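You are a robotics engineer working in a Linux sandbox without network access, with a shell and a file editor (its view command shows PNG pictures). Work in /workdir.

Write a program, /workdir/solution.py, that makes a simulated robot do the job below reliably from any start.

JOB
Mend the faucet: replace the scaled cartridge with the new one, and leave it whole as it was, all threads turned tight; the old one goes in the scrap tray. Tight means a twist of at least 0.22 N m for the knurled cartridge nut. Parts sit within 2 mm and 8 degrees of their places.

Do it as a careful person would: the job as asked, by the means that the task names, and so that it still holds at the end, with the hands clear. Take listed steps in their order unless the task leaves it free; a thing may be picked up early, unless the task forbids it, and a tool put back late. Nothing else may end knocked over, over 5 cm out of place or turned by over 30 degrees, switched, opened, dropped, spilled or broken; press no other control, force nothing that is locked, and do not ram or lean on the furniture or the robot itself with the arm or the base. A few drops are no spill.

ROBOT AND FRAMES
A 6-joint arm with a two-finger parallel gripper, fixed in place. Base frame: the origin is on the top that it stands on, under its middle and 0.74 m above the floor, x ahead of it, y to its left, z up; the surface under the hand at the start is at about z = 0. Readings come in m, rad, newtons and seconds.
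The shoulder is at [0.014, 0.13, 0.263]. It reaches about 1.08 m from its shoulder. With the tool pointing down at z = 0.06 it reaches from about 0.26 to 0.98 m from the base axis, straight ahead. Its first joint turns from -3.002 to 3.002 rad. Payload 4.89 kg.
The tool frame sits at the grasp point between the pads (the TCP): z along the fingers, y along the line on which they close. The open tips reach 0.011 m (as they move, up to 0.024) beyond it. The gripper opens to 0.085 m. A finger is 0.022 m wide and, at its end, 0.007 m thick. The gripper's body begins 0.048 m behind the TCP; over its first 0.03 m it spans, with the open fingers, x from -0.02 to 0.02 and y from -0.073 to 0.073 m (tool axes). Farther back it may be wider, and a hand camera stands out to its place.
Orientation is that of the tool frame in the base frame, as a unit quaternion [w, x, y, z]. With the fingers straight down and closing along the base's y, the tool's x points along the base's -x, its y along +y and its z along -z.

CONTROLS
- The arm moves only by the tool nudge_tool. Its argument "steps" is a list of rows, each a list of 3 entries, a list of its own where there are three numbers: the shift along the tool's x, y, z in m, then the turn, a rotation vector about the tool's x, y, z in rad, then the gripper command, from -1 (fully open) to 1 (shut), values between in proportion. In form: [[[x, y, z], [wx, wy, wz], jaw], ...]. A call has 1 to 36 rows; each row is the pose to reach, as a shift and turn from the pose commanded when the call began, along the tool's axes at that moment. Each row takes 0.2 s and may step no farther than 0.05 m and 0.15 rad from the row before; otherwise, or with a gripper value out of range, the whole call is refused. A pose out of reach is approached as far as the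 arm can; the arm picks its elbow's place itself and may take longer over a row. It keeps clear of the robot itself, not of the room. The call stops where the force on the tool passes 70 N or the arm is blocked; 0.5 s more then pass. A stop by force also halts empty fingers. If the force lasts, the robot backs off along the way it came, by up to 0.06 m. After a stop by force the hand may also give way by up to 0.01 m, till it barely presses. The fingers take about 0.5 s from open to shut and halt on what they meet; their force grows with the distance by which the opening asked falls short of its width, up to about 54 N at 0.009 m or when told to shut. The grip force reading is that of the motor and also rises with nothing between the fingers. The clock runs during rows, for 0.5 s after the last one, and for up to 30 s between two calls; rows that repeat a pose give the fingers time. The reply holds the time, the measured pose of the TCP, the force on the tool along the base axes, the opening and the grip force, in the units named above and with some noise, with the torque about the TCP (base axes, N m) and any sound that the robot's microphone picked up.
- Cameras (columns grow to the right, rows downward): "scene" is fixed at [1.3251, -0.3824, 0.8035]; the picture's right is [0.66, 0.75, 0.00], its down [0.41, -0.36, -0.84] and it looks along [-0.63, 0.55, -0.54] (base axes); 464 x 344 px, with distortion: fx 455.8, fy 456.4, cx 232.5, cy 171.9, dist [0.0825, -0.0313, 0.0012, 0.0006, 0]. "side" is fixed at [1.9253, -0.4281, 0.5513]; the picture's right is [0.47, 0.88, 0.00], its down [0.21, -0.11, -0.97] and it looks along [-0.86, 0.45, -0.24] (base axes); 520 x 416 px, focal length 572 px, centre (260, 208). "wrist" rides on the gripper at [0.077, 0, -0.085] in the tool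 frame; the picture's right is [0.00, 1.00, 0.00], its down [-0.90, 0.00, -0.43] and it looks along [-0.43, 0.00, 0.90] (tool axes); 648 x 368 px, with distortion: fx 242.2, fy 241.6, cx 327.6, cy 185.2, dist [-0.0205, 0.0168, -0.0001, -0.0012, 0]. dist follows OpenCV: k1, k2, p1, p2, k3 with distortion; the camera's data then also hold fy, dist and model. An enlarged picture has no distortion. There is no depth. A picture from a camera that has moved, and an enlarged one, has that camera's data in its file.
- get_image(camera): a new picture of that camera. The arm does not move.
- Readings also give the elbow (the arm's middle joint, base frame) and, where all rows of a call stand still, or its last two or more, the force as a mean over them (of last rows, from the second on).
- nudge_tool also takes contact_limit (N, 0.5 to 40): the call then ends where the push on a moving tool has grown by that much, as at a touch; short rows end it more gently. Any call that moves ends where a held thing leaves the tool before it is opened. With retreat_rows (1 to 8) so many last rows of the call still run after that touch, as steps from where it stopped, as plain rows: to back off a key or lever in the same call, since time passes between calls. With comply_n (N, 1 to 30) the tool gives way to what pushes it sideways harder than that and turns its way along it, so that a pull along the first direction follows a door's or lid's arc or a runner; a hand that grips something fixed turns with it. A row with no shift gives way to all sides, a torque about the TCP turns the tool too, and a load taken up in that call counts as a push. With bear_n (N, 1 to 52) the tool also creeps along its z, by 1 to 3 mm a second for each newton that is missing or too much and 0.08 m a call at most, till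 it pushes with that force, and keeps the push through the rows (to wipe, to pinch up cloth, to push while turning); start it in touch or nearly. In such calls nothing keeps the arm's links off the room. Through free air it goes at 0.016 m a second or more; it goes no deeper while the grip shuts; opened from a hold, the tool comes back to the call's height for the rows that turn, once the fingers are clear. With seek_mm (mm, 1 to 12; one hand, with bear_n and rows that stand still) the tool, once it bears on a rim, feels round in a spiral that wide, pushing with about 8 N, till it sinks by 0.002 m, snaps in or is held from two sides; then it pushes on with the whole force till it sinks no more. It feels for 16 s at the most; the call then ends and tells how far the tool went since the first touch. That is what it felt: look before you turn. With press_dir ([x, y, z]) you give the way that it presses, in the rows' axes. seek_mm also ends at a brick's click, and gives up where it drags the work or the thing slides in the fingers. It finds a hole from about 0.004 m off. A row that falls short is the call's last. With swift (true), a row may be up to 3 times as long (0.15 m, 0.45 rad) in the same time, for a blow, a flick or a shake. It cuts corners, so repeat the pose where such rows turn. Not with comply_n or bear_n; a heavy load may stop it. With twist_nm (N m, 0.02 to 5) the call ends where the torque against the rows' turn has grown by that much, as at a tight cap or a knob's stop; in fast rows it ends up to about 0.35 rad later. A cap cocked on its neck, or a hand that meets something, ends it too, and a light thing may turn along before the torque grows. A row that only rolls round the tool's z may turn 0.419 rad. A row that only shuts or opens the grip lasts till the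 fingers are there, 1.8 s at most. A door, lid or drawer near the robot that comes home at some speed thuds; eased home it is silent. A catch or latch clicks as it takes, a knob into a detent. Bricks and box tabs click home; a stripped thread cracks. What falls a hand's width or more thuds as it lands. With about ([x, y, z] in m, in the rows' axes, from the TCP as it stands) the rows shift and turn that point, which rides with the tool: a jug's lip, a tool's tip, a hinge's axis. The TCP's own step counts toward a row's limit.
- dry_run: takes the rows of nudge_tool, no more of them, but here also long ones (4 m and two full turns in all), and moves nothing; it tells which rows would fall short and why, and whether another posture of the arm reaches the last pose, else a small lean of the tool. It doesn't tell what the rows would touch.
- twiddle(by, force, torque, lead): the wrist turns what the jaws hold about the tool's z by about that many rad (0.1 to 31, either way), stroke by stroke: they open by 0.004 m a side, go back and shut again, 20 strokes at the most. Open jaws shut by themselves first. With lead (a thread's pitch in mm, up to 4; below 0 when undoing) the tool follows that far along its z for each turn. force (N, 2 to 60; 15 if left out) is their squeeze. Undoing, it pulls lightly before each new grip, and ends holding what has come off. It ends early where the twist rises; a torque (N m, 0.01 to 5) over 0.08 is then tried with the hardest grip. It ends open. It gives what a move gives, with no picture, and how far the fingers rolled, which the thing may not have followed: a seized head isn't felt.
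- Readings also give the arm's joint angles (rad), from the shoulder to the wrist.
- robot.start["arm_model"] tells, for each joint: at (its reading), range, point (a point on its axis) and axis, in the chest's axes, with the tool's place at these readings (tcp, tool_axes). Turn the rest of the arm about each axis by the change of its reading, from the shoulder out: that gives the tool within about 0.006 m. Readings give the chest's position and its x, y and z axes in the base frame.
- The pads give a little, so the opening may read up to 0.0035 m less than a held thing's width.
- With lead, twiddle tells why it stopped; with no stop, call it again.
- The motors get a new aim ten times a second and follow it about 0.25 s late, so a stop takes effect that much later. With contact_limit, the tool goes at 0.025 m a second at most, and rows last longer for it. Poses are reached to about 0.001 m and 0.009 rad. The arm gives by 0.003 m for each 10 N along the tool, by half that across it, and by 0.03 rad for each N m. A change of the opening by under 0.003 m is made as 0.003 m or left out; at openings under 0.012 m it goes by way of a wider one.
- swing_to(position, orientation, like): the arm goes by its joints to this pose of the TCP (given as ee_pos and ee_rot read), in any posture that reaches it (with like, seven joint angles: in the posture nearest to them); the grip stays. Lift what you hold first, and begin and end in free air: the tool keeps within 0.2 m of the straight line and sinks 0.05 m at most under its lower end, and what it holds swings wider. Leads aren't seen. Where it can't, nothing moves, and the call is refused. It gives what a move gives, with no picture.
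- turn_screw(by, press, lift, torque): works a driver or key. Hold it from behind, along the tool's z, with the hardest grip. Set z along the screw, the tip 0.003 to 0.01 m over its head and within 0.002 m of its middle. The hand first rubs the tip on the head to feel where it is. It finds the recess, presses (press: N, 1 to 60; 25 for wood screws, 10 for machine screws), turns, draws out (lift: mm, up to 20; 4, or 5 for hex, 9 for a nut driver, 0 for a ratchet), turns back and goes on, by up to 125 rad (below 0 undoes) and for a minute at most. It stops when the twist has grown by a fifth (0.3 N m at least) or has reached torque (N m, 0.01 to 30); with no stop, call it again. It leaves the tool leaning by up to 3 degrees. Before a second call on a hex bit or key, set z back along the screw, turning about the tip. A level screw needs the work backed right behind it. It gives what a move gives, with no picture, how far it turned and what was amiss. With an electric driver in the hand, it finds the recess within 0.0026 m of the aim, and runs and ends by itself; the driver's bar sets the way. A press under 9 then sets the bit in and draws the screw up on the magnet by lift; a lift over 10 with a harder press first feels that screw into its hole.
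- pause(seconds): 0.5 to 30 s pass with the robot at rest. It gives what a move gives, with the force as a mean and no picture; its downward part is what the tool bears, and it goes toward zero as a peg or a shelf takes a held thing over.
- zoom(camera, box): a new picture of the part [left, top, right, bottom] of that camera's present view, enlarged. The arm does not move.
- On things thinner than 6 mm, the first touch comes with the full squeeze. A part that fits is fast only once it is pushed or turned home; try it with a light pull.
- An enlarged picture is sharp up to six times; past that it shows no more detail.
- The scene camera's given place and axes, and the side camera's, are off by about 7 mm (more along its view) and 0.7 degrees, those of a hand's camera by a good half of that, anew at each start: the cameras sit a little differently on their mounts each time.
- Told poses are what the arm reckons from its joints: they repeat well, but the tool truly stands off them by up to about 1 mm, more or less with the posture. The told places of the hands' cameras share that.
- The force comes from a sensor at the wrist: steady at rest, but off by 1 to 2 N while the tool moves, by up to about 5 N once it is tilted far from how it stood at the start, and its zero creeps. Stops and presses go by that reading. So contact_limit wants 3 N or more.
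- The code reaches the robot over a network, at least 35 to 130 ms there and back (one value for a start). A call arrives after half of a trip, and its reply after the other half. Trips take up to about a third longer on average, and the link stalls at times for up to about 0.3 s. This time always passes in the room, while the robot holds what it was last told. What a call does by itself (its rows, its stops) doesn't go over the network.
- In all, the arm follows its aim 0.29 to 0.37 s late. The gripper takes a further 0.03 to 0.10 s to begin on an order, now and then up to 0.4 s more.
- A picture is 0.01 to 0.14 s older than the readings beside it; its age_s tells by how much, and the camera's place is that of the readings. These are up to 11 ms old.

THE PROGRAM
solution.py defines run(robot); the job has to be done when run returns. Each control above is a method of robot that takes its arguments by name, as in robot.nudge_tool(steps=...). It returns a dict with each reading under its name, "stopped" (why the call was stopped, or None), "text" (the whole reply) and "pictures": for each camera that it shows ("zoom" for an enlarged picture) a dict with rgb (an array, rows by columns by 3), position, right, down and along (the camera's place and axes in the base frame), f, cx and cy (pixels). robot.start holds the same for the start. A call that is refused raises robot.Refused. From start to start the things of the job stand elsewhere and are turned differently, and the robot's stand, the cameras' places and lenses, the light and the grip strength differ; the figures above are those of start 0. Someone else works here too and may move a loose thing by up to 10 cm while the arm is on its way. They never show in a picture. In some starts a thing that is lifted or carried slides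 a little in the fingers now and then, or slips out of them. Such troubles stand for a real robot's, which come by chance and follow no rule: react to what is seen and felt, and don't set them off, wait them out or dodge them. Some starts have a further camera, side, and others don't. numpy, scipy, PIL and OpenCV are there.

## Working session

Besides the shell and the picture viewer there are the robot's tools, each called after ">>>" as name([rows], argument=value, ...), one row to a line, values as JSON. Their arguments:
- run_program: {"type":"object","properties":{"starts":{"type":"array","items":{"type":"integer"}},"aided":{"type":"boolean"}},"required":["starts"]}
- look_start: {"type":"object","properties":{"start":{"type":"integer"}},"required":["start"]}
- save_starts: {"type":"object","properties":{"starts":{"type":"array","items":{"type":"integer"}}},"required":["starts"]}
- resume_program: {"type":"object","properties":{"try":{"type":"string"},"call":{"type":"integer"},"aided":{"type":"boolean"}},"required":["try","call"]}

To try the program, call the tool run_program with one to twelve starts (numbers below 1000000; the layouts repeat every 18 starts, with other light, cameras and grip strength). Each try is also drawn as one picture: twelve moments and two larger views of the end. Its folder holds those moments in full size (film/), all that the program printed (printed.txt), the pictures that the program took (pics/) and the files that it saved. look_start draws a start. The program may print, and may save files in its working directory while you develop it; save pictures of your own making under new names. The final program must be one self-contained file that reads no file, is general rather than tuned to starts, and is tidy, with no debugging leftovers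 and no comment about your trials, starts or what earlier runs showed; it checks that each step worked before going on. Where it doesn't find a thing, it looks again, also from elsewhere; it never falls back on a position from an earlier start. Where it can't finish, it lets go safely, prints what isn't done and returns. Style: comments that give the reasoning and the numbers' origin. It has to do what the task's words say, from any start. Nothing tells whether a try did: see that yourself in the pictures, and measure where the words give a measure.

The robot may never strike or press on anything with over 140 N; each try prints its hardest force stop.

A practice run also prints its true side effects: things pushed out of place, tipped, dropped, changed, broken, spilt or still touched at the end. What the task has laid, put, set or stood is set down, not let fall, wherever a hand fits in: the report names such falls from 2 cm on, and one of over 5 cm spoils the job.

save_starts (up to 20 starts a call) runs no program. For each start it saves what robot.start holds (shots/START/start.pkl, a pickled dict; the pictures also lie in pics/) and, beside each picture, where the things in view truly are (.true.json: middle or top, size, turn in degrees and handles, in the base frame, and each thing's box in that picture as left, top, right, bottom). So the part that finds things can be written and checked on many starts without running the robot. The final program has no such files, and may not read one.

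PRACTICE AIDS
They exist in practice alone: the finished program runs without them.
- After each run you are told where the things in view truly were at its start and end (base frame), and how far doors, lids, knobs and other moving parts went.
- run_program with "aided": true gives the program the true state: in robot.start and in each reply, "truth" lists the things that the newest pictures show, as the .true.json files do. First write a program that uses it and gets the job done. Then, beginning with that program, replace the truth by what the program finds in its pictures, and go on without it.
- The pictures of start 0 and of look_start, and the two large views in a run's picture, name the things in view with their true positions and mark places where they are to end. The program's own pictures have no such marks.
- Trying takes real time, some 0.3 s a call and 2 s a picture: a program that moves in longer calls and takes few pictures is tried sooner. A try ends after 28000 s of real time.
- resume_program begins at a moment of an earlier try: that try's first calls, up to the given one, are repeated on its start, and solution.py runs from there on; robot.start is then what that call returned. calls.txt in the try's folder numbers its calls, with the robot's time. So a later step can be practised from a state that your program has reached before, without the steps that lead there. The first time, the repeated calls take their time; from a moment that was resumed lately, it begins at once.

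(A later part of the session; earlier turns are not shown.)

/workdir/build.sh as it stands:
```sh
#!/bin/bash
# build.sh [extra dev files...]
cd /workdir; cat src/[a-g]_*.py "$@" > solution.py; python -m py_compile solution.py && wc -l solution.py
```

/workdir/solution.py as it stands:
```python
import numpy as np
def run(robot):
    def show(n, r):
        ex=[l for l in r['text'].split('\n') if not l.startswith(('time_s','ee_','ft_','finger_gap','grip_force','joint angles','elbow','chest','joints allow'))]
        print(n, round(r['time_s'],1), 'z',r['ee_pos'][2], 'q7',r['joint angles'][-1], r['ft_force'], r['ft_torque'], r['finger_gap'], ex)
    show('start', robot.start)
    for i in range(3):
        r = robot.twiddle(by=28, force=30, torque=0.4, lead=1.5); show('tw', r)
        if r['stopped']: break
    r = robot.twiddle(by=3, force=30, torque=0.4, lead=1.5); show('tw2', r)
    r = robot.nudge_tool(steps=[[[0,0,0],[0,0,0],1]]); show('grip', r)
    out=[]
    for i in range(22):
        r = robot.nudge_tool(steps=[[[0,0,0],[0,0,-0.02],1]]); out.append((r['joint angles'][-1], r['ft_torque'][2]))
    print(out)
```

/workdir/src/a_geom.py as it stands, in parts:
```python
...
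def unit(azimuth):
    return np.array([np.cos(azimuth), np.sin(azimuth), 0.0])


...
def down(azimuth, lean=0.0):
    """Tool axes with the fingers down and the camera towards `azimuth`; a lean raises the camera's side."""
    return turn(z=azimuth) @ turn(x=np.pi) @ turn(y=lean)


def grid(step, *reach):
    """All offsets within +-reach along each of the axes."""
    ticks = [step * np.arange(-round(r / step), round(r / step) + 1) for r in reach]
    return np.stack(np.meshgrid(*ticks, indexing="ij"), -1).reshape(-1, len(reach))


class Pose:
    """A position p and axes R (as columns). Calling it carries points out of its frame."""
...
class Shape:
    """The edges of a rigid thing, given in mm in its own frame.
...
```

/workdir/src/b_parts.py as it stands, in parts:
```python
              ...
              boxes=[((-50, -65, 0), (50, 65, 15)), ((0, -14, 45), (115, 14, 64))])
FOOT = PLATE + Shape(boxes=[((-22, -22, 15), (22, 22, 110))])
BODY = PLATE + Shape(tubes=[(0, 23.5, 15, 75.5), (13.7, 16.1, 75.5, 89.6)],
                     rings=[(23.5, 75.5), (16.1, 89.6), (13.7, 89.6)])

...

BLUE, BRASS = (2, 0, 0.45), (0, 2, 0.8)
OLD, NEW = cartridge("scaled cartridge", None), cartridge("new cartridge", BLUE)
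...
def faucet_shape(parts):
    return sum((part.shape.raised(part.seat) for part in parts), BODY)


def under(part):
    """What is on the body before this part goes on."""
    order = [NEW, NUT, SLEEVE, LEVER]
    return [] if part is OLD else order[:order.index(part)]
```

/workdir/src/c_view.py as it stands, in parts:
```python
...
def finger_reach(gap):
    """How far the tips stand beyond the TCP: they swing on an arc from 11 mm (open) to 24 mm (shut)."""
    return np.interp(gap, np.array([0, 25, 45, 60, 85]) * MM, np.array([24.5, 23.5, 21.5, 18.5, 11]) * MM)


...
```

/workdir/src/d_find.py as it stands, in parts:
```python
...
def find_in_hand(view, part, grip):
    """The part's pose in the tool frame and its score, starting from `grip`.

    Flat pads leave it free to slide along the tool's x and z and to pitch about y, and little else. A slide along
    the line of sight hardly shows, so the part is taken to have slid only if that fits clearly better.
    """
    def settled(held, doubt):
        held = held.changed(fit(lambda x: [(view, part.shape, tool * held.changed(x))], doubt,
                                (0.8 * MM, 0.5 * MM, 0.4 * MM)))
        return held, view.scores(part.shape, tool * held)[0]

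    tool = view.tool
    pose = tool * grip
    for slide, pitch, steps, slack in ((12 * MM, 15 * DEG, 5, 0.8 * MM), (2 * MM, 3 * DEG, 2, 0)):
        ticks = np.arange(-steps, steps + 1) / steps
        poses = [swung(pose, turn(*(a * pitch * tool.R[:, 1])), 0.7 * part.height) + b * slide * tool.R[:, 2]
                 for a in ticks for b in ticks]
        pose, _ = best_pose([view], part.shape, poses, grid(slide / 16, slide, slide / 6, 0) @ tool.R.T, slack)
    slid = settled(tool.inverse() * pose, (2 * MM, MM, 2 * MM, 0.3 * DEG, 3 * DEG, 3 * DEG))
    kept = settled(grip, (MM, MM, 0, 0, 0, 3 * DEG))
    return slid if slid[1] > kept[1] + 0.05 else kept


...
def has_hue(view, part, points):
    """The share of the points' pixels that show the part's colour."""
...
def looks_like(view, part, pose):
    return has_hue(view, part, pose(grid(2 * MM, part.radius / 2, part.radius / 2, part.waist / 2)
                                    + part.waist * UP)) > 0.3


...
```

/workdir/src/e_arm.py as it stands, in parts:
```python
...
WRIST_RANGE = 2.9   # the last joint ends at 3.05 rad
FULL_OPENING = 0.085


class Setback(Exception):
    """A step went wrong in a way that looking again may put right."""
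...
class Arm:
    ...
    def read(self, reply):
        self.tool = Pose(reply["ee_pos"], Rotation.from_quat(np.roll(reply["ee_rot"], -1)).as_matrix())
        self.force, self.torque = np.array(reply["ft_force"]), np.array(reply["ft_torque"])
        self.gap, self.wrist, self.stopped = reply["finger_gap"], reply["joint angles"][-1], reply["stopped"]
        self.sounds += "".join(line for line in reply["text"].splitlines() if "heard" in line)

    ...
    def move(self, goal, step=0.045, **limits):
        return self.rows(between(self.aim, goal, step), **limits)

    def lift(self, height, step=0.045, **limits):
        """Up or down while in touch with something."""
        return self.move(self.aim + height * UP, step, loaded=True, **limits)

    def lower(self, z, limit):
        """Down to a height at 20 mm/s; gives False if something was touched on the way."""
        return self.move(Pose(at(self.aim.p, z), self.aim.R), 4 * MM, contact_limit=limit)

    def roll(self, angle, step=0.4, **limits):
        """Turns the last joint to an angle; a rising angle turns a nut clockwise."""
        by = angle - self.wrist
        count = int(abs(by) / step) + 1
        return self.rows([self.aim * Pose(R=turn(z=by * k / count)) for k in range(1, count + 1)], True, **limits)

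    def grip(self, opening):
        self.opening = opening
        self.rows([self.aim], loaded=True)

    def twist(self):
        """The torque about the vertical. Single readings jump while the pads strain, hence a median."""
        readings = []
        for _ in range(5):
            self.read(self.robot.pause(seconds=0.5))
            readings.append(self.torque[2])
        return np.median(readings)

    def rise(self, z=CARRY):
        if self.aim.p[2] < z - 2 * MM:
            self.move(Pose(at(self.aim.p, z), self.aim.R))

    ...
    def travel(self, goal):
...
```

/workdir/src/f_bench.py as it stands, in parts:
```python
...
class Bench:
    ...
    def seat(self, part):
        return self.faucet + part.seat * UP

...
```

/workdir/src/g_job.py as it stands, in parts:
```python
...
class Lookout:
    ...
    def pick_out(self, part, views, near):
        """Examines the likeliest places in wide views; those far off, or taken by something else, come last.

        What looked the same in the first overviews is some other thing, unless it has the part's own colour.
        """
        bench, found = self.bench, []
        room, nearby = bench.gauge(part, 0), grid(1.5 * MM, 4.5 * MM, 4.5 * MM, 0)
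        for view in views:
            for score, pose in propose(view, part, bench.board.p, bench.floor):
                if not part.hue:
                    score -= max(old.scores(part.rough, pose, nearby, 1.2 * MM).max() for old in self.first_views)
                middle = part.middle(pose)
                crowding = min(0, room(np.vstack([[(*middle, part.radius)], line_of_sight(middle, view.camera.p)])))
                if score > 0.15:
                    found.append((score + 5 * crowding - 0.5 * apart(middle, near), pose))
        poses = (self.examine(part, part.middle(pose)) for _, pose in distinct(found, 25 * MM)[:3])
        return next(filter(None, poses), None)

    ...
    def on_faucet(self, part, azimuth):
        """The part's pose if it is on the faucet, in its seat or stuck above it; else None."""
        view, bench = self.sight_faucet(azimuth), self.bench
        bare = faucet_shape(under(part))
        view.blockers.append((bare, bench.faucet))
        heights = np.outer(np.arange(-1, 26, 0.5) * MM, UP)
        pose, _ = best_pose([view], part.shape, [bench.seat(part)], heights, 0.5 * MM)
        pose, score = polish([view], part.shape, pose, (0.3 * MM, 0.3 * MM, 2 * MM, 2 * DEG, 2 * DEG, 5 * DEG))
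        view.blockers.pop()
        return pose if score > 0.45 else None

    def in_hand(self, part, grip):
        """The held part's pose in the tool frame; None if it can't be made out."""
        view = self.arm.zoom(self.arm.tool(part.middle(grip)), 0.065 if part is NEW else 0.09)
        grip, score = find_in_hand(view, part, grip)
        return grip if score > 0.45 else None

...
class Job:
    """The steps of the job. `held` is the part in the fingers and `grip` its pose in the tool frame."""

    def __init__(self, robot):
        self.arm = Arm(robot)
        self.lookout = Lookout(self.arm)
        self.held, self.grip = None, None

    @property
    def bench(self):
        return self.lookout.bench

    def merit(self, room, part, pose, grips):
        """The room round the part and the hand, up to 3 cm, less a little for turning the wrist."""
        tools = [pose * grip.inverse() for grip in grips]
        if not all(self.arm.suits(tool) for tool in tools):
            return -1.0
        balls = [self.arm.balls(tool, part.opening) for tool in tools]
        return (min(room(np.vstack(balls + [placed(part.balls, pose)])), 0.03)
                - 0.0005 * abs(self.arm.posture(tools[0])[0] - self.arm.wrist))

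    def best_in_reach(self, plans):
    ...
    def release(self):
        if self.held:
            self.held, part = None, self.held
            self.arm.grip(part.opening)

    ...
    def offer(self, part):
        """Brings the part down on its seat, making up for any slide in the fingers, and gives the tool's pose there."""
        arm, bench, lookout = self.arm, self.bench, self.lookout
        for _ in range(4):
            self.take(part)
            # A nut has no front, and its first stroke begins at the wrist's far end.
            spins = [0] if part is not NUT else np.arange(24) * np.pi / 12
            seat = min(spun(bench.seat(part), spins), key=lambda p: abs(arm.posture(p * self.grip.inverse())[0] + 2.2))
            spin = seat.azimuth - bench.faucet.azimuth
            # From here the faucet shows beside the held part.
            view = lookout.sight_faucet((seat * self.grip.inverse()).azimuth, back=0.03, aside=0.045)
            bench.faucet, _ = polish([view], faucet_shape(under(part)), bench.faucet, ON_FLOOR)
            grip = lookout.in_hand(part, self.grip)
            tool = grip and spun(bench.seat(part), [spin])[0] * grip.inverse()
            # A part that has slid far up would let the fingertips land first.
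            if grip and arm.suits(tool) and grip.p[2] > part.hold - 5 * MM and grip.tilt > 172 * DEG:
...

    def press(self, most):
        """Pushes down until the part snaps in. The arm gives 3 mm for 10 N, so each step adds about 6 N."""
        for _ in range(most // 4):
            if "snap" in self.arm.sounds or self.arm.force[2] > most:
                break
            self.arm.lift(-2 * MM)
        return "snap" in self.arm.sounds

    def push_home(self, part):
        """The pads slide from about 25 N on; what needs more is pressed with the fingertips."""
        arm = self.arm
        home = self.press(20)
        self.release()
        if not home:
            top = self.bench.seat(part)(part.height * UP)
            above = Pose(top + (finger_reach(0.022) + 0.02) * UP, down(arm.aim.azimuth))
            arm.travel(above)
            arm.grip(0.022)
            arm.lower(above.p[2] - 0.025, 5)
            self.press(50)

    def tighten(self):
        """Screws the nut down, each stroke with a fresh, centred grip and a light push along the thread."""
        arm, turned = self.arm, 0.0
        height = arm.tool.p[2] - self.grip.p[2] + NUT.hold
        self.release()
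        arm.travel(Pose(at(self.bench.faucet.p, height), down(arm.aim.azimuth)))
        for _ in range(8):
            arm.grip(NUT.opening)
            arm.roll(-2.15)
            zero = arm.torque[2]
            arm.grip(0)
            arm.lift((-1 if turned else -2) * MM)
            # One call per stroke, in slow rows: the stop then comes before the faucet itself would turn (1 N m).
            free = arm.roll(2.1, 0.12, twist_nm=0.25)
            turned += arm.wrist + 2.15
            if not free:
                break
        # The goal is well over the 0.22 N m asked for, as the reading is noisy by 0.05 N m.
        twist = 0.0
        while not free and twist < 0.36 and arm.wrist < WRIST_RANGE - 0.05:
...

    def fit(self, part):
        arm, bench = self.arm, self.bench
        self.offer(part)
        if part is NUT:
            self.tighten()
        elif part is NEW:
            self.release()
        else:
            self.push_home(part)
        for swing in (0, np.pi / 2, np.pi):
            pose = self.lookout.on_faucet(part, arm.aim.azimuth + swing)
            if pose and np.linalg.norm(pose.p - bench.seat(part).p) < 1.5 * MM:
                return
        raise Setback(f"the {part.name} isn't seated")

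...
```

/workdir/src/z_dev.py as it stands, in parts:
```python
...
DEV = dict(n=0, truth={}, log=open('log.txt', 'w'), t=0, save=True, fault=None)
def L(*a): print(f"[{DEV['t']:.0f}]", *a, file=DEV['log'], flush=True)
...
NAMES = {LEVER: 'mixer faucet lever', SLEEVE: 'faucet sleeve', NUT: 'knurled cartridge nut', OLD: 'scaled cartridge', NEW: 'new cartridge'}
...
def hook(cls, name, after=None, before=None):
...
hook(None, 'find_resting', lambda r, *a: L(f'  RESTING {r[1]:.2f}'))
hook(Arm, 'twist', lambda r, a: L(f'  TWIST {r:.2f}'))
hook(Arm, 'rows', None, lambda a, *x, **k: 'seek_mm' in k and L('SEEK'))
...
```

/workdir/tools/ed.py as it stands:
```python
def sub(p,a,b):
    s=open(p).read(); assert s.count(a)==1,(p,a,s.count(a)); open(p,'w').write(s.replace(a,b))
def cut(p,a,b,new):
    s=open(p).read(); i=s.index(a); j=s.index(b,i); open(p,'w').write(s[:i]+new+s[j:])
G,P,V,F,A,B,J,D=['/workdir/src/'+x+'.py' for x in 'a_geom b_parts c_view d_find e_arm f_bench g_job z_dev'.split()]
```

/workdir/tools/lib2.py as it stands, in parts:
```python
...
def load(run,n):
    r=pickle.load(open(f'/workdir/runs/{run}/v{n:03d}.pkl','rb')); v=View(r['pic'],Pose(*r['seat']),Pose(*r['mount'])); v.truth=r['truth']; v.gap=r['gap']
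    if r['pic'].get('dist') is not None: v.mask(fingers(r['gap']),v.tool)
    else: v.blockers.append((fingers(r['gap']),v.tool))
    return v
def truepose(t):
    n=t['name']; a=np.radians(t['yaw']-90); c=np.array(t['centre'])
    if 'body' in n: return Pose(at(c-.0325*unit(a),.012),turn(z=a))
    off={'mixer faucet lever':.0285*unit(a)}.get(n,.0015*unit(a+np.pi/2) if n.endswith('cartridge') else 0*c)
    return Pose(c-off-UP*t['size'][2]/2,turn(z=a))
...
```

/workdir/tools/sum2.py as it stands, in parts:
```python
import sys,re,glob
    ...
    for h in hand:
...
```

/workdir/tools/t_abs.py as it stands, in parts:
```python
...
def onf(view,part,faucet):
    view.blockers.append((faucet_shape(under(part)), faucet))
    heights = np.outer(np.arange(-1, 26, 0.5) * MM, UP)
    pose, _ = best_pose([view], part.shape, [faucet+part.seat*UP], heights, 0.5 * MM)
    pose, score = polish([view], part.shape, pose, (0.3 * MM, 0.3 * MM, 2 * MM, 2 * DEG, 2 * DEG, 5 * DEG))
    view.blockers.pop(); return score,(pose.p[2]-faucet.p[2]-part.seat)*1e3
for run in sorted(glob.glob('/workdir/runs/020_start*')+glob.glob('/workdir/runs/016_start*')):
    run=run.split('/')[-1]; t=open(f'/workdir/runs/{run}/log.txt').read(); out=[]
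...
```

```bash
cd /workdir && python - <<'EOF'
exec(open('tools/ed.py').read())
sub(P,'''FOOT = PLATE + Shape(boxes=[((-22, -22, 15), (22, 22, 110))])
BODY = PLATE + Shape(tubes=[(0, 23.5, 15, 75.5), (13.7, 16.1, 75.5, 89.6)],
                     rings=[(23.5, 75.5), (16.1, 89.6), (13.7, 89.6)])''',
'''# The foot is what shows of the body whatever is on it. Its bright flange keeps a fit off the plate's shadow.
FOOT = PLATE + Shape(rings=[(27, 20)], boxes=[((-22, -22, 35), (22, 22, 110))], spacing=1.2)
BODY = PLATE + Shape(tubes=[(0, 23.5, 20, 75.5), (13.7, 16.1, 75.5, 89.6)],
                     rings=[(27, 20), (23.5, 75.5), (16.1, 89.6), (13.7, 89.6)])''')
sub(P,"BLUE, BRASS = (2, 0, 0.45), (0, 2, 0.8)","BLUE, BRASS = (2, 0, 0.45), (0, 2, 0.33)")
sub(F,'''    return has_hue(view, part, pose(grid(2 * MM, part.radius / 2, part.radius / 2, part.waist / 2)
                                    + part.waist * UP)) > 0.3''',
'''    """Whether a ring inside the part's wall shows its colour, as it does from any side."""
    ring = [at(0.75 * part.radius * unit(angle), part.waist) for angle in np.arange(0, 360, 10) * DEG]
    return has_hue(view, part, pose(ring)) > 0.5''')
sub(F,'''    tool = view.tool
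    pose = tool * grip
''','''    # The pads square up a cartridge's stem, but a round hub may turn between them.
    tool, spin = view.tool, 3 * DEG * (part is LEVER)
    pose = tool * grip
''')
sub(F,"0.3 * DEG, 3 * DEG, 3 * DEG))","0.3 * DEG, 3 * DEG, spin))")
sub(F,"(MM, MM, 0, 0, 0, 3 * DEG))","(MM, MM, 0, 0, 0, spin))")
sub(J,'''        What looked the same in the first overviews is some other thing, unless it has the part's own colour.
''','''        What looked the same in the first overviews is some other thing, unless the part was loose then too.
''')
sub(J,"if not part.hue:","if part is not NEW:")
cut(J,"        view.blockers.pop()\n","    def in_hand",'''        # The nut has much the same edges as the sleeve that goes over it, but it is brass.
        return pose if score > 0.45 and not (part is SLEEVE and looks_like(view, NUT, bench.seat(NUT))) else None

''')
sub(J,'''        bare = faucet_shape(under(part))
        view.blockers.append((bare, bench.faucet))
''','''        view.blockers.append((faucet_shape(under(part)), bench.faucet))
''')
cut(A,"    def twist(self):","    def rise",'''    @property
    def snapped(self):
        """Whether a part was heard to snap in, and not to pop out since."""
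        return self.sounds.rfind("snap") > self.sounds.rfind("pop")

''')
cut(J,"    def press(self, most):","    def fit(self, part):",'''    def press(self, most):
        """Pushes down until the part snaps in or the force is `most`.

        The arm gives 3 mm for 10 N, so a step adds about 6 N. Sideways it gives half as much; yielding by
        that keeps the push straight.
        """
        arm = self.arm
        for _ in range(most // 4):
            if arm.snapped or arm.force[2] > most:
                break
            arm.move(arm.aim + at(0.15 * MM * arm.force, -2 * MM), loaded=True)

    def push_home(self, part):
        """The pads slide on chrome from about 20 N on; what needs more is pressed with the fingertips."""
        arm = self.arm
        self.press(18)
        self.release()
        # The tips have to straddle the stem that stands out of the sleeve.
        gap = 22 * MM if part is SLEEVE else 0.0
        touch = self.bench.seat(part)((part.height + finger_reach(gap)) * UP)
        for _ in range(2):
            if arm.snapped:
                return
            arm.travel(Pose(touch + 0.02 * UP, down(arm.aim.azimuth)))
            arm.grip(gap)
            arm.lower(touch[2] - 5 * MM, 5)
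            self.press(55)
            arm.move(arm.tool + 0.5 * MM * UP, 3 * MM, loaded=True)
            arm.grip(part.opening)
        if not arm.snapped:
            raise Setback(f"the {part.name} doesn't snap in")

    def draw_tight(self, zero):
        """Turns on in steps worth 0.1 N m each, until the nut has twice borne well over the 0.22 N m asked for.

        The twist is read right after a step, as it fades while the pads creep.
        """
        arm, borne = self.arm, 0
        for _ in range(12):
            if borne < 2 and arm.wrist < WRIST_RANGE:
                arm.roll(arm.wrist + 0.04, 0.02)
                borne += arm.torque[2] - zero > 0.36
        return borne == 2

    def tighten(self):
        """Screws the nut down, each stroke with a fresh, centred grip and a light push along the thread."""
        arm, turned, tight = self.arm, 0.0, False
        height = arm.tool.p[2] - self.grip.p[2] + NUT.hold
        self.release()
        arm.travel(Pose(at(self.bench.faucet.p, height), down(arm.aim.azimuth)))
        while not tight and turned < 10 * np.pi:
            arm.roll(-STROKE)
            zero = arm.torque[2]
            arm.grip(0)
            arm.lift((-1 if turned else -2) * MM)
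            # In slow rows the stop comes before the faucet itself would turn, which takes about 1 N m.
            tight = not arm.roll(STROKE, 0.12, twist_nm=0.25) and self.draw_tight(zero)
            turned += arm.wrist + STROKE
            arm.grip(NUT.opening)
        # The thread takes three turns; a nut that is fast much sooner is cocked.
        if not tight or turned < 3 * np.pi:
            raise Setback("the nut didn't run down tight")

''')
sub(A,"FULL_OPENING = 0.085\n","STROKE = 2.12       # a tightening stroke goes this far each way, which leaves room to draw the nut tight\nFULL_OPENING = 0.085\n")
sub(J,"[0] + 2.2))","[0] + STROKE))")
sub(D,"hook(Arm, 'twist', lambda r, a: L(f'  TWIST {r:.2f}'))",'''def _loosen(r, j):
    a = j.arm
    if not DEV.get('loosen'): return
    a.grip(0); w = a.wrist; out = []
    for i in range(5): a.roll(a.wrist - .02); out.append(a.torque[2])
    a.roll(w + .06, .02); a.grip(NUT.opening); L('  TWIST', ' '.join(f'{x:.2f}' for x in out))
hook(Job, 'tighten', _loosen); DEV['loosen'] = 1''')
EOF
./build.sh src/z_dev.py && python - <<'EOF'
exec(open('/workdir/tools/lib2.py').read())
import re
# colour test on every saved close view whose truth is known
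res={}
for run in sorted(glob.glob('/workdir/runs/020_start*')+glob.glob('/workdir/runs/016_start*')):
    run=run.split('/')[-1]; t=open(f'/workdir/runs/{run}/log.txt').read()
    P={p.name:p for p in (LEVER,SLEEVE,NUT,OLD,NEW)}
    for n,kind,name in re.findall(r'pic (\d+)\n.*standing.*\n.*(ONFAUCET|CONFIRM) (\D+) [\d(]',t):
        v=load(run,int(n)); part=P[name]
        if NAMES[part] not in v.truth: continue
        p=truepose(v.truth[NAMES[part]])
        q=part if part in (NUT,NEW) else NUT if part is SLEEVE else NEW if part is OLD else None
        if q is None or (part is SLEEVE and kind!='ONFAUCET'): continue
        if part is SLEEVE: p=p+5*MM*UP
        ring = [at(0.75 * q.radius * unit(angle), q.waist) for angle in np.arange(0, 360, 10) * DEG]
        res.setdefault((kind,name,q.name),[]).append(round(float(has_hue(v,q,p(ring))),2))
for k,x in res.items(): print(k,min(x),max(x),len(x))
EOF
```

```text
1521 solution.py
('ONFAUCET', 'sleeve', 'cartridge nut') 0.03 0.25 17
('ONFAUCET', 'cartridge nut', 'cartridge nut') 0.86 1.0 18
('CONFIRM', 'cartridge nut', 'cartridge nut') 0.69 1.0 16
('ONFAUCET', 'scaled cartridge', 'new cartridge') 0.0 0.0 8
('CONFIRM', 'scaled cartridge', 'new cartridge') 0.0 0.0 8
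('CONFIRM', 'new cartridge', 'new cartridge') 0.81 0.83 8
('ONFAUCET', 'new cartridge', 'new cartridge') 0.0 0.86 12
```

>>> run_program(starts=[39,40,41,42,43,45,46,47,49,50], aided=true)

```text
start 39: the program ran to its end; ended at 419 s after 293 calls; force stops 0; side effects: none; picture: runs/022_start39/film.png
truly, at the start (base frame, m): mixer faucet body middle [0.391, 0.299, 0.057], turned -55.0 degrees; new cartridge middle [0.644, 0.324, 0.041], turned 168.0 degrees; faucet sleeve middle [0.418, 0.318, 0.105], turned -55.0 degrees; mixer faucet lever middle [0.394, 0.302, 0.137], turned -55.0 degrees; mixer scrap top [0.6, 0.219, 0.016], turned -2.0 degrees; faucet leaflet middle [0.386, 0.555, 0.133], turned -2.0 degrees; beige work board middle [0.437, 0.285, 0.006], turned -2.0 degrees
truly, at the end (base frame, m): mixer faucet body middle [0.391, 0.3, 0.057], turned -55.0 degrees; new cartridge middle [0.419, 0.317, 0.107], turned -56.0 degrees; faucet sleeve middle [0.418, 0.319, 0.105], turned -54.0 degrees; mixer faucet lever middle [0.394, 0.302, 0.137], turned -55.0 degrees; scaled cartridge middle [0.601, 0.218, 0.045], turned -63.0 degrees; mixer scrap top [0.6, 0.219, 0.016], turned -2.0 degrees; scrap tray middle [0.6, 0.219, 0.023], turned -2.0 degrees; mesh strainer middle [0.74, 0.1, 0.01], turned -9.0 degrees; beige work board middle [0.437, 0.285, 0.006], turned -2.0 degrees
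The faucet is mended.

start 40: the program ran to its end; ended at 428 s after 297 calls; force stops 0; side effects: none; picture: runs/022_start40/film.png
truly, at the start (base frame, m): mixer faucet body middle [0.407, 0.187, 0.057], turned -9.0 degrees; new cartridge middle [0.635, 0.197, 0.041], turned 81.0 degrees; faucet sleeve middle [0.412, 0.22, 0.105], turned -9.0 degrees; mixer faucet lever middle [0.408, 0.192, 0.137], turned -9.0 degrees; mixer scrap top [0.557, 0.132, 0.016], turned 4.0 degrees; faucet leaflet middle [0.498, 0.519, 0.133], turned 6.0 degrees
truly, at the end (base frame, m): mixer faucet body middle [0.407, 0.189, 0.057], turned -8.0 degrees; new cartridge middle [0.413, 0.221, 0.107], turned -8.0 degrees; faucet sleeve middle [0.411, 0.221, 0.105], turned -8.0 degrees; mixer faucet lever middle [0.407, 0.193, 0.137], turned -8.0 degrees; scaled cartridge middle [0.559, 0.13, 0.045], turned -27.0 degrees; mixer scrap top [0.557, 0.132, 0.016], turned 4.0 degrees; scrap tray middle [0.557, 0.132, 0.023], turned 4.0 degrees; beige work board middle [0.451, 0.195, 0.006], turned -13.0 degrees; faucet leaflet middle [0.498, 0.519, 0.133], turned 6.0 degrees; mesh strainer middle [0.79, 0.05, 0.01], turned -9.0 degrees
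The faucet is mended.

start 41: the program ran to its end; ended at 434 s after 306 calls; force stops 0; side effects: none; picture: runs/022_start41/film.png
truly, at the start (base frame, m): mixer faucet body middle [0.397, 0.212, 0.057], turned -49.0 degrees; new cartridge middle [0.473, 0.383, 0.041], turned -6.0 degrees; faucet sleeve middle [0.422, 0.233, 0.105], turned -49.0 degrees; mixer faucet lever middle [0.4, 0.214, 0.137], turned -49.0 degrees; mixer scrap top [0.598, 0.286, 0.016], turned 3.0 degrees; beige work board middle [0.446, 0.256, 0.006], turned -6.0 degrees; scrap tray middle [0.598, 0.286, 0.023], turned 3.0 degrees; faucet leaflet middle [0.389, 0.536, 0.133], turned 1.0 degrees
truly, at the end (base frame, m): mixer faucet body middle [0.397, 0.212, 0.057], turned -50.0 degrees; new cartridge middle [0.422, 0.232, 0.107], turned -49.0 degrees; faucet sleeve middle [0.421, 0.233, 0.105], turned -50.0 degrees; mixer faucet lever middle [0.4, 0.215, 0.137], turned -50.0 degrees; scaled cartridge middle [0.599, 0.284, 0.045], turned -57.0 degrees; mixer scrap top [0.598, 0.286, 0.016], turned 3.0 degrees; scrap tray middle [0.598, 0.286, 0.023], turned 3.0 degrees; beige work board middle [0.446, 0.256, 0.006], turned -6.0 degrees; faucet leaflet middle [0.389, 0.536, 0.133], turned 1.0 degrees; mesh strainer middle [0.79, 0.1, 0.01], turned -9.0 degrees
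The faucet is mended.

start 42: the program ran to its end; ended at 453 s after 293 calls; force stops 0; side effects: none; picture: runs/022_start42/film.png
truly, at the start (base frame, m): mixer faucet body middle [0.382, 0.138, 0.057], turned -4.0 degrees; new cartridge middle [0.666, 0.202, 0.041], turned 71.0 degrees; faucet sleeve middle [0.385, 0.171, 0.105], turned -4.0 degrees; mixer faucet lever middle [0.382, 0.143, 0.137], turned -4.0 degrees; mixer scrap top [0.616, 0.068, 0.016], turned -8.0 degrees; beige work board middle [0.461, 0.15, 0.006], turned -8.0 degrees; scrap tray middle [0.616, 0.068, 0.023], turned -8.0 degrees
truly, at the end (base frame, m): mixer faucet body middle [0.383, 0.139, 0.057], turned -4.0 degrees; new cartridge middle [0.387, 0.171, 0.107], turned -4.0 degrees; faucet sleeve middle [0.385, 0.171, 0.105], turned -5.0 degrees; mixer faucet lever middle [0.383, 0.143, 0.137], turned -4.0 degrees; scaled cartridge middle [0.62, 0.067, 0.045], turned -9.0 degrees; mixer scrap top [0.617, 0.068, 0.016], turned -8.0 degrees; scrap tray middle [0.617, 0.068, 0.023], turned -8.0 degrees; mesh strainer middle [0.79, 0.0, 0.01], turned -9.0 degrees; beige work board middle [0.461, 0.15, 0.006], turned -8.0 degrees
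The faucet is mended.

start 43: the program ran to its end; ended at 526 s after 356 calls; force stops 0; side effects: none; picture: runs/022_start43/film.png
truly, at the start (base frame, m): mixer faucet body middle [0.467, 0.273, 0.057], turned 8.0 degrees; new cartridge middle [0.594, 0.375, 0.041], turned -91.0 degrees; faucet sleeve middle [0.462, 0.305, 0.105], turned 8.0 degrees; mixer faucet lever middle [0.466, 0.277, 0.137], turned 8.0 degrees; mixer scrap top [0.671, 0.227, 0.016], turned 2.0 degrees; salts carton middle [-0.105, 0.495, 0.01], turned -85.0 degrees; nail brush middle [-0.105, 0.61, 0.011], turned -100.0 degrees
truly, at the end (base frame, m): mixer faucet body middle [0.467, 0.272, 0.057], turned 8.0 degrees; new cartridge middle [0.464, 0.305, 0.107], turned 9.0 degrees; faucet sleeve middle [0.462, 0.305, 0.105], turned 4.0 degrees; mixer faucet lever middle [0.467, 0.277, 0.137], turned 9.0 degrees; scaled cartridge middle [0.674, 0.227, 0.045], turned 3.0 degrees; mixer scrap top [0.671, 0.227, 0.016], turned 2.0 degrees; scrap tray middle [0.671, 0.227, 0.023], turned 2.0 degrees; beige work board middle [0.504, 0.282, 0.006], turned 2.0 degrees; faucet leaflet middle [0.537, 0.588, 0.133], turned 0.0 degrees; mesh strainer middle [0.84, 0.1, 0.01], turned -9.0 degrees
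Setback: the part slipped out of the fingers
Setback: the part slipped out of the fingers
The faucet is mended.

start 45: the program ran to its end; ended at 473 s after 297 calls; force stops 0; side effects: none; picture: runs/022_start45/film.png
truly, at the start (base frame, m): mixer faucet body middle [0.404, 0.131, 0.057], turned -18.0 degrees; new cartridge middle [0.452, 0.303, 0.041], turned 91.0 degrees; faucet sleeve middle [0.414, 0.162, 0.105], turned -18.0 degrees; mixer faucet lever middle [0.405, 0.135, 0.137], turned -18.0 degrees; mixer scrap top [0.582, 0.272, 0.016], turned -141.0 degrees; scrap tray middle [0.582, 0.272, 0.023], turned -141.0 degrees; mesh strainer middle [0.74, 0.0, 0.01], turned -9.0 degrees; beige work board middle [0.416, 0.177, 0.006], turned -4.0 degrees
truly, at the end (base frame, m): mixer faucet body middle [0.403, 0.13, 0.057], turned -18.0 degrees; new cartridge middle [0.415, 0.161, 0.107], turned -17.0 degrees; faucet sleeve middle [0.413, 0.161, 0.105], turned -17.0 degrees; mixer faucet lever middle [0.405, 0.134, 0.137], turned -17.0 degrees; scaled cartridge middle [0.584, 0.271, 0.045], turned -21.0 degrees; mixer scrap top [0.582, 0.272, 0.016], turned -141.0 degrees; scrap tray middle [0.582, 0.272, 0.023], turned -141.0 degrees; beige work board middle [0.416, 0.176, 0.006], turned -4.0 degrees; faucet leaflet middle [0.403, 0.487, 0.133], turned 0.0 degrees; mesh strainer middle [0.74, 0.0, 0.01], turned -9.0 degrees
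The faucet is mended.

start 46: the program ran to its end; ended at 459 s after 317 calls; force stops 0; side effects: none; picture: runs/022_start46/film.png
truly, at the start (base frame, m): mixer faucet body middle [0.339, -0.522, 0.057], turned 107.0 degrees; new cartridge middle [0.314, -0.226, 0.041], turned -114.0 degrees; faucet sleeve middle [0.308, -0.532, 0.105], turned 107.0 degrees; mixer faucet lever middle [0.335, -0.524, 0.137], turned 107.0 degrees; mixer scrap top [0.434, -0.295, 0.016], turned 83.0 degrees; scrap tray middle [0.434, -0.295, 0.023], turned 83.0 degrees; mesh strainer middle [0.5, -0.06, 0.01], turned 81.0 degrees; beige work board middle [0.354, -0.452, 0.006], turned 83.0 degrees
truly, at the end (base frame, m): mixer faucet body middle [0.339, -0.523, 0.057], turned 106.0 degrees; new cartridge middle [0.307, -0.531, 0.107], turned 106.0 degrees; faucet sleeve middle [0.308, -0.532, 0.105], turned 106.0 degrees; mixer faucet lever middle [0.335, -0.524, 0.137], turned 106.0 degrees; scaled cartridge middle [0.432, -0.295, 0.045], turned 114.0 degrees; mixer scrap top [0.434, -0.296, 0.016], turned 83.0 degrees; scrap tray middle [0.434, -0.296, 0.023], turned 83.0 degrees; beige work board middle [0.354, -0.452, 0.006], turned 83.0 degrees; mesh strainer middle [0.5, -0.06, 0.01], turned 81.0 degrees; faucet leaflet middle [0.018, -0.488, 0.133], turned 95.0 degrees
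The faucet is mended.

start 47: the program ran to its end; ended at 433 s after 291 calls; force stops 0; side effects: none; picture: runs/022_start47/film.png
truly, at the start (base frame, m): mixer faucet body middle [0.431, 0.275, 0.057], turned 3.0 degrees; new cartridge middle [0.624, 0.336, 0.041], turned -123.0 degrees; faucet sleeve middle [0.43, 0.308, 0.105], turned 3.0 degrees; mixer faucet lever middle [0.431, 0.279, 0.137], turned 3.0 degrees; mixer scrap top [0.635, 0.228, 0.016], turned 9.0 degrees; faucet leaflet middle [0.474, 0.598, 0.133], turned -1.0 degrees; beige work board middle [0.463, 0.263, 0.006], turned 9.0 degrees; scrap tray middle [0.635, 0.228, 0.023], turned 9.0 degrees
truly, at the end (base frame, m): mixer faucet body middle [0.431, 0.275, 0.057], turned 3.0 degrees; new cartridge middle [0.431, 0.308, 0.107], turned 4.0 degrees; faucet sleeve middle [0.429, 0.308, 0.105], turned 3.0 degrees; mixer faucet lever middle [0.431, 0.28, 0.137], turned 4.0 degrees; scaled cartridge middle [0.638, 0.228, 0.045], turned -21.0 degrees; mixer scrap top [0.636, 0.228, 0.016], turned 9.0 degrees; scrap tray middle [0.636, 0.228, 0.023], turned 9.0 degrees; mesh strainer middle [0.79, 0.1, 0.01], turned -9.0 degrees; beige work board middle [0.463, 0.263, 0.006], turned 9.0 degrees
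The faucet is mended.

start 49: the program ran to its end; ended at 469 s after 334 calls; force stops 0; side effects: none; picture: runs/022_start49/film.png
truly, at the start (base frame, m): mixer faucet body middle [0.38, 0.273, 0.057], turned -16.0 degrees; new cartridge middle [0.519, 0.423, 0.041], turned 43.0 degrees; faucet sleeve middle [0.389, 0.304, 0.105], turned -16.0 degrees; mixer faucet lever middle [0.381, 0.277, 0.137], turned -16.0 degrees; mixer scrap top [0.654, 0.304, 0.016], turned 175.0 degrees; faucet leaflet middle [0.427, 0.585, 0.133], turned 8.0 degrees; beige work board middle [0.453, 0.284, 0.006], turned 0.0 degrees
truly, at the end (base frame, m): mixer faucet body middle [0.379, 0.273, 0.057], turned -16.0 degrees; new cartridge middle [0.389, 0.304, 0.107], turned -16.0 degrees; faucet sleeve middle [0.388, 0.304, 0.105], turned -105.0 degrees; mixer faucet lever middle [0.381, 0.277, 0.137], turned -16.0 degrees; scaled cartridge middle [0.656, 0.304, 0.045], turned -6.0 degrees; mixer scrap top [0.654, 0.304, 0.016], turned 175.0 degrees; scrap tray middle [0.654, 0.304, 0.023], turned 175.0 degrees; mesh strainer middle [0.74, 0.1, 0.01], turned -9.0 degrees; beige work board middle [0.453, 0.284, 0.006], turned 0.0 degrees
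Setback: the sleeve isn't where it was
The faucet is mended.

start 50: the program ran to its end; ended at 514 s after 332 calls; force stops 0; side effects: guest box leaflet was pushed out of place; picture: runs/022_start50/film.png
truly, at the start (base frame, m): mixer faucet body middle [0.261, -0.457, 0.057], turned -99.0 degrees; new cartridge middle [0.378, -0.489, 0.041], turned 89.0 degrees; faucet sleeve middle [0.293, -0.462, 0.105], turned -99.0 degrees; mixer faucet lever middle [0.265, -0.458, 0.137], turned -99.0 degrees; mixer scrap top [0.304, -0.707, 0.016], turned 173.0 degrees; nail brush middle [0.61, 0.105, 0.011], turned 170.0 degrees; balm tin middle [0.605, 0.185, 0.01], turned 90.0 degrees; salts carton middle [0.495, 0.105, 0.01], turned -175.0 degrees; lavender soap middle [0.49, 0.185, 0.011], turned 175.0 degrees; teal gift box inner wall middle [0.56, 0.279, 0.002], turned to -0.0 degrees (shut 90.0, open 0.0); teal gift box wall top middle [0.56, 0.307, 0.002], turned to -0.0 degrees (shut 90.0, open 0.0); teal gift box right front ear middle [0.667, 0.336, 0.002], turned to -0.0 degrees (shut 90.0, open 0.0); teal gift box front wall middle [0.56, 0.336, 0.002], turned to -0.0 degrees (shut 90.0, open 0.0); gift box leaflet middle [0.301, 0.25, 0.133], turned 90.0 degrees; teal gift box left front ear middle [0.453, 0.336, 0.002], turned to -0.0 degrees (shut 90.0, open 0.0)
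truly, at the end (base frame, m): mixer faucet body middle [0.261, -0.457, 0.057], turned -99.0 degrees; new cartridge middle [0.294, -0.463, 0.107], turned -99.0 degrees; faucet sleeve middle [0.293, -0.462, 0.105], turned -103.0 degrees; mixer faucet lever middle [0.265, -0.458, 0.137], turned -99.0 degrees; scaled cartridge middle [0.303, -0.708, 0.045], turned -96.0 degrees; mixer scrap top [0.304, -0.707, 0.016], turned 173.0 degrees; scrap tray middle [0.304, -0.707, 0.023], turned 173.0 degrees; beige work board middle [0.285, -0.486, 0.006], turned -93.0 degrees; faucet leaflet middle [0.568, -0.423, 0.133], turned -95.0 degrees; mesh strainer middle [0.1, -0.84, 0.01], turned -99.0 degrees
truly, parts that move: teal gift box inner wall turns from 90 (shut) to 0 (open) degrees: -0 at the start, -0 to -0 on the way, -0 at the end; teal gift box wall top turns from 90 (shut) to 0 (open) degrees: -0 at the start, -0 to -0 on the way, -0 at the end; teal gift box right front ear turns from 90 (shut) to 0 (open) degrees: -0 at the start, -0 to -0 on the way, -0 at the end; teal gift box front wall turns from 90 (shut) to 0 (open) degrees: -0 at the start, -0 to -0 on the way, -0 at the end; teal gift box left front ear turns from 90 (shut) to 0 (open) degrees: -0 at the start, -0 to -0 on the way, -0 at the end
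Setback: the cartridge nut isn't where it was
The faucet is mended.
```

View /workdir/runs/022_start50/film.png

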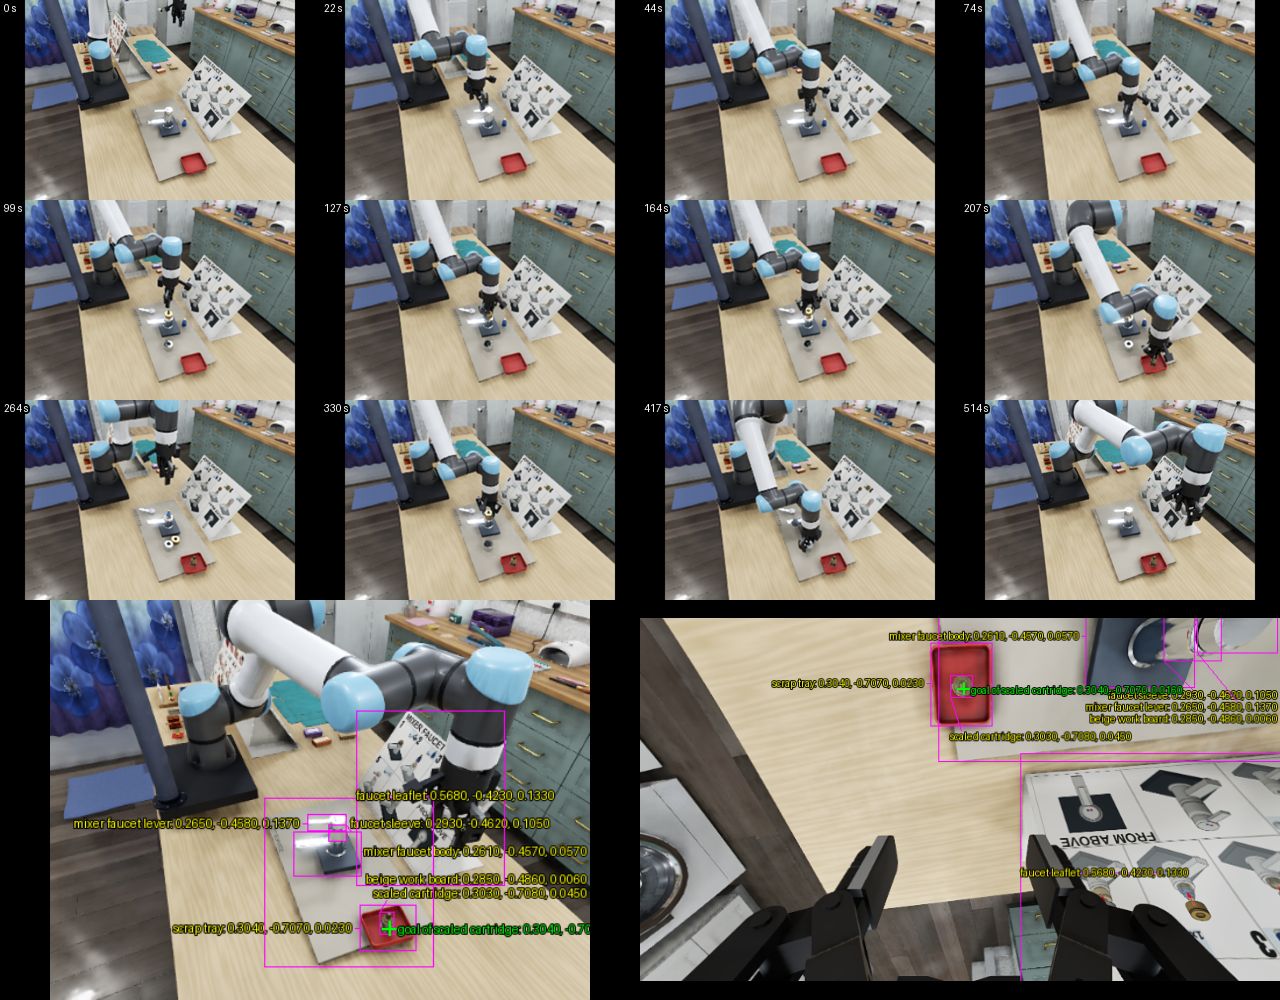

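```bash
cd /workdir && python tools/sum2.py 022 | cut -c1-170; head -12 runs/022_start50/log.txt | cut -c1-160
```

```text
022_start39 cal ['0.52'] conf 0.78 plate 0.65 onf 0.67 hand 0.70 ex ['0.79', '0.77'] tw ['-0.18 -0.34 -0.31 -0.28 -0.24']
     ('new cartridge', '0.70', '-1.7 0.9 5.0', '0.1 2.7 0.0', '0.8 0.0 -5.6')
     [214] SEEK
022_start40 cal ['0.59'] conf 0.79 plate 0.74 onf 0.72 hand 0.73 ex ['0.82', '0.73'] tw ['-0.67 -0.49 -0.64 -0.58 -0.47']
     ('new cartridge', '0.73', '0.7 0.4 2.5', '0.4 1.0 0.0', '0.5 0.9 -2.1')
     ('lever', '0.82', '1.0 0.3 1.1', '-0.0 -0.1 -0.2', '0.3 1.2 -0.4')
     [390] SEEK
022_start41 cal ['0.59'] conf 0.77 plate 0.72 onf 0.66 hand 0.72 ex ['0.84', '0.80'] tw ['-0.19 -0.56 -0.36 -0.51 -0.20']
     ('new cartridge', '0.72', '1.7 0.0 0.2', '0.0 2.2 0.0', '-0.1 0.1 -0.6')
     ('cartridge nut', '0.83', '1.3 -0.0 -0.7', '-0.0 -0.7 0.0', '-0.9 -0.1 0.5')
     ('sleeve', '0.81', '1.5 -0.1 -1.0', '-0.2 -0.2 0.0', '-0.6 -0.6 0.2')
022_start42 cal ['0.61'] conf 0.78 plate 0.78 onf 0.71 hand 0.72 ex ['0.80', '0.79'] tw ['-0.52 -0.35 -0.30 -0.19 -0.06']
     [260] SEEK
     [414] SEEK
022_start43 cal ['0.53'] conf 0.78 plate 0.68 onf 0.69 hand 0.73 ex ['0.84', '0.86', '0.71', '0.73'] tw ['-0.25 -0.53 -0.44 -0.25 -0.35']
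     ('cartridge nut', '0.88', '-0.8 -0.5 -0.8', '0.0 -0.3 -0.0', '1.1 -0.5 0.6')
     ('sleeve', '0.77', '0.0 -0.5 -1.3', '0.1 -0.2 0.0', '0.8 -0.1 0.1')
     [48] !! SETBACK in rows the part slipped out of the fingers
     [52] == search lever
     [261] !! SETBACK in rows the part slipped out of the fingers
     [265] == search new cartridge
     [336] SEEK
022_start45 cal ['0.54'] conf 0.77 plate 0.79 onf 0.70 hand 0.67 ex ['0.72', '0.73'] tw ['-0.20 -0.49 -0.48 -0.15 -0.26']
     ('new cartridge', '0.67', '-2.0 -0.3 0.6', '-0.0 -0.5 0.0', '0.1 -1.0 -0.3')
     ('sleeve', '0.83', '-1.3 -0.4 0.7', '0.1 -0.1 0.0', '-0.6 -0.8 0.2')
     ('lever', '0.79', '-0.5 -0.3 0.9', '0.0 0.3 0.1', '-0.3 -0.8 -0.9')
     [268] SEEK
     [432] SEEK
022_start46 cal ['0.56'] conf 0.80 plate 0.68 onf 0.72 hand 0.70 ex ['0.77', '0.62'] tw ['-0.33 -0.49 -0.51 -0.47 -0.40']
     ('sleeve', '0.70', '0.4 -0.6 0.0', '0.0 0.0 0.0', '-0.8 -1.6 -0.3')
     ('lever', '0.77', '0.8 -0.7 0.7', '0.0 0.0 -0.1', '-0.6 -0.9 0.3')
     [220] SEEK
     [420] SEEK
022_start47 cal ['0.53'] conf 0.79 plate 0.84 onf 0.73 hand 0.78 ex ['0.90', '0.81'] tw ['-0.37 -0.26 -0.06 -0.20 -0.21']
     ('new cartridge', '0.78', '-1.8 0.4 3.1', '0.8 0.4 0.0', '0.1 -0.5 -1.4')
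022_start49 cal ['0.57'] conf 0.05 plate 0.84 onf 0.69 hand 0.79 ex ['0.71', '0.89', '0.80'] tw ['-0.50 -0.52 -0.45 -0.45 -0.21']
     ('new cartridge', '0.79', '1.1 0.1 -0.5', '0.1 -0.5 -0.0', '-0.7 -0.5 0.0')
     ('lever', '0.88', '-0.2 0.2 0.7', '0.1 0.0 0.1', '-0.3 0.1 -0.8')
     [334] !! SETBACK in pick the sleeve isn't where it was
     [338] == search sleeve
022_start50 cal ['0.53'] conf 0.04 plate 0.73 onf 0.71 hand 0.78 ex ['0.78', '0.94', '0.82'] tw ['-0.40 -0.35 -0.24 -0.21 -0.03']
     ('new cartridge', '0.78', '1.4 0.3 2.5', '0.0 0.0 0.0', '-0.4 1.1 -0.1')
     [250] !! SETBACK in pick the cartridge nut isn't where it was
     [257] == search cartridge nut
[6]     p=(249.6 -478.4 359.4) az=177 ln=0 q7=-1.40 F=(0.2 -0.3 -0.5) T=(0.03 0.05 -0.01) gap=85.2 the upper arm leant on something, up to 10 N
[6]   pic 1
[10]     p=(310.3 -481.4 359.9) az=-3 ln=0 q7=1.85 F=(0.4 -0.3 -1.1) T=(0.03 0.07 -0.01) gap=85.2 the upper arm leant on something, up to 11 N
[10]   pic 2
[10]   plate 0.76 (286.6 -462.5 12.0) az=171.0 tilt=0.0
[10]   plate 0.79 (296.8 -462.0 12.0) az=171.0 tilt=0.0
[15]     p=(359.4 -446.4 220.2) az=-167 ln=0 q7=-1.46 F=(-0.4 0.1 0.6) T=(-0.04 -0.03 -0.01) gap=85.2 the upper arm leant on something, up to 11 N
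[15]   pic 3
[18]     p=(291.7 -462.7 200.0) az=147 ln=0 q7=-0.80 F=(0.7 0.0 0.5) T=(-0.02 0.11 -0.01) gap=85.2
[18]   pic 4
[22]     p=(222.8 -474.2 219.9) az=10 ln=0 q7=1.46 F=(0.2 0.1 -0.9) T=(-0.03 0.04 -0.02) gap=85.2
[22]   pic 5
```

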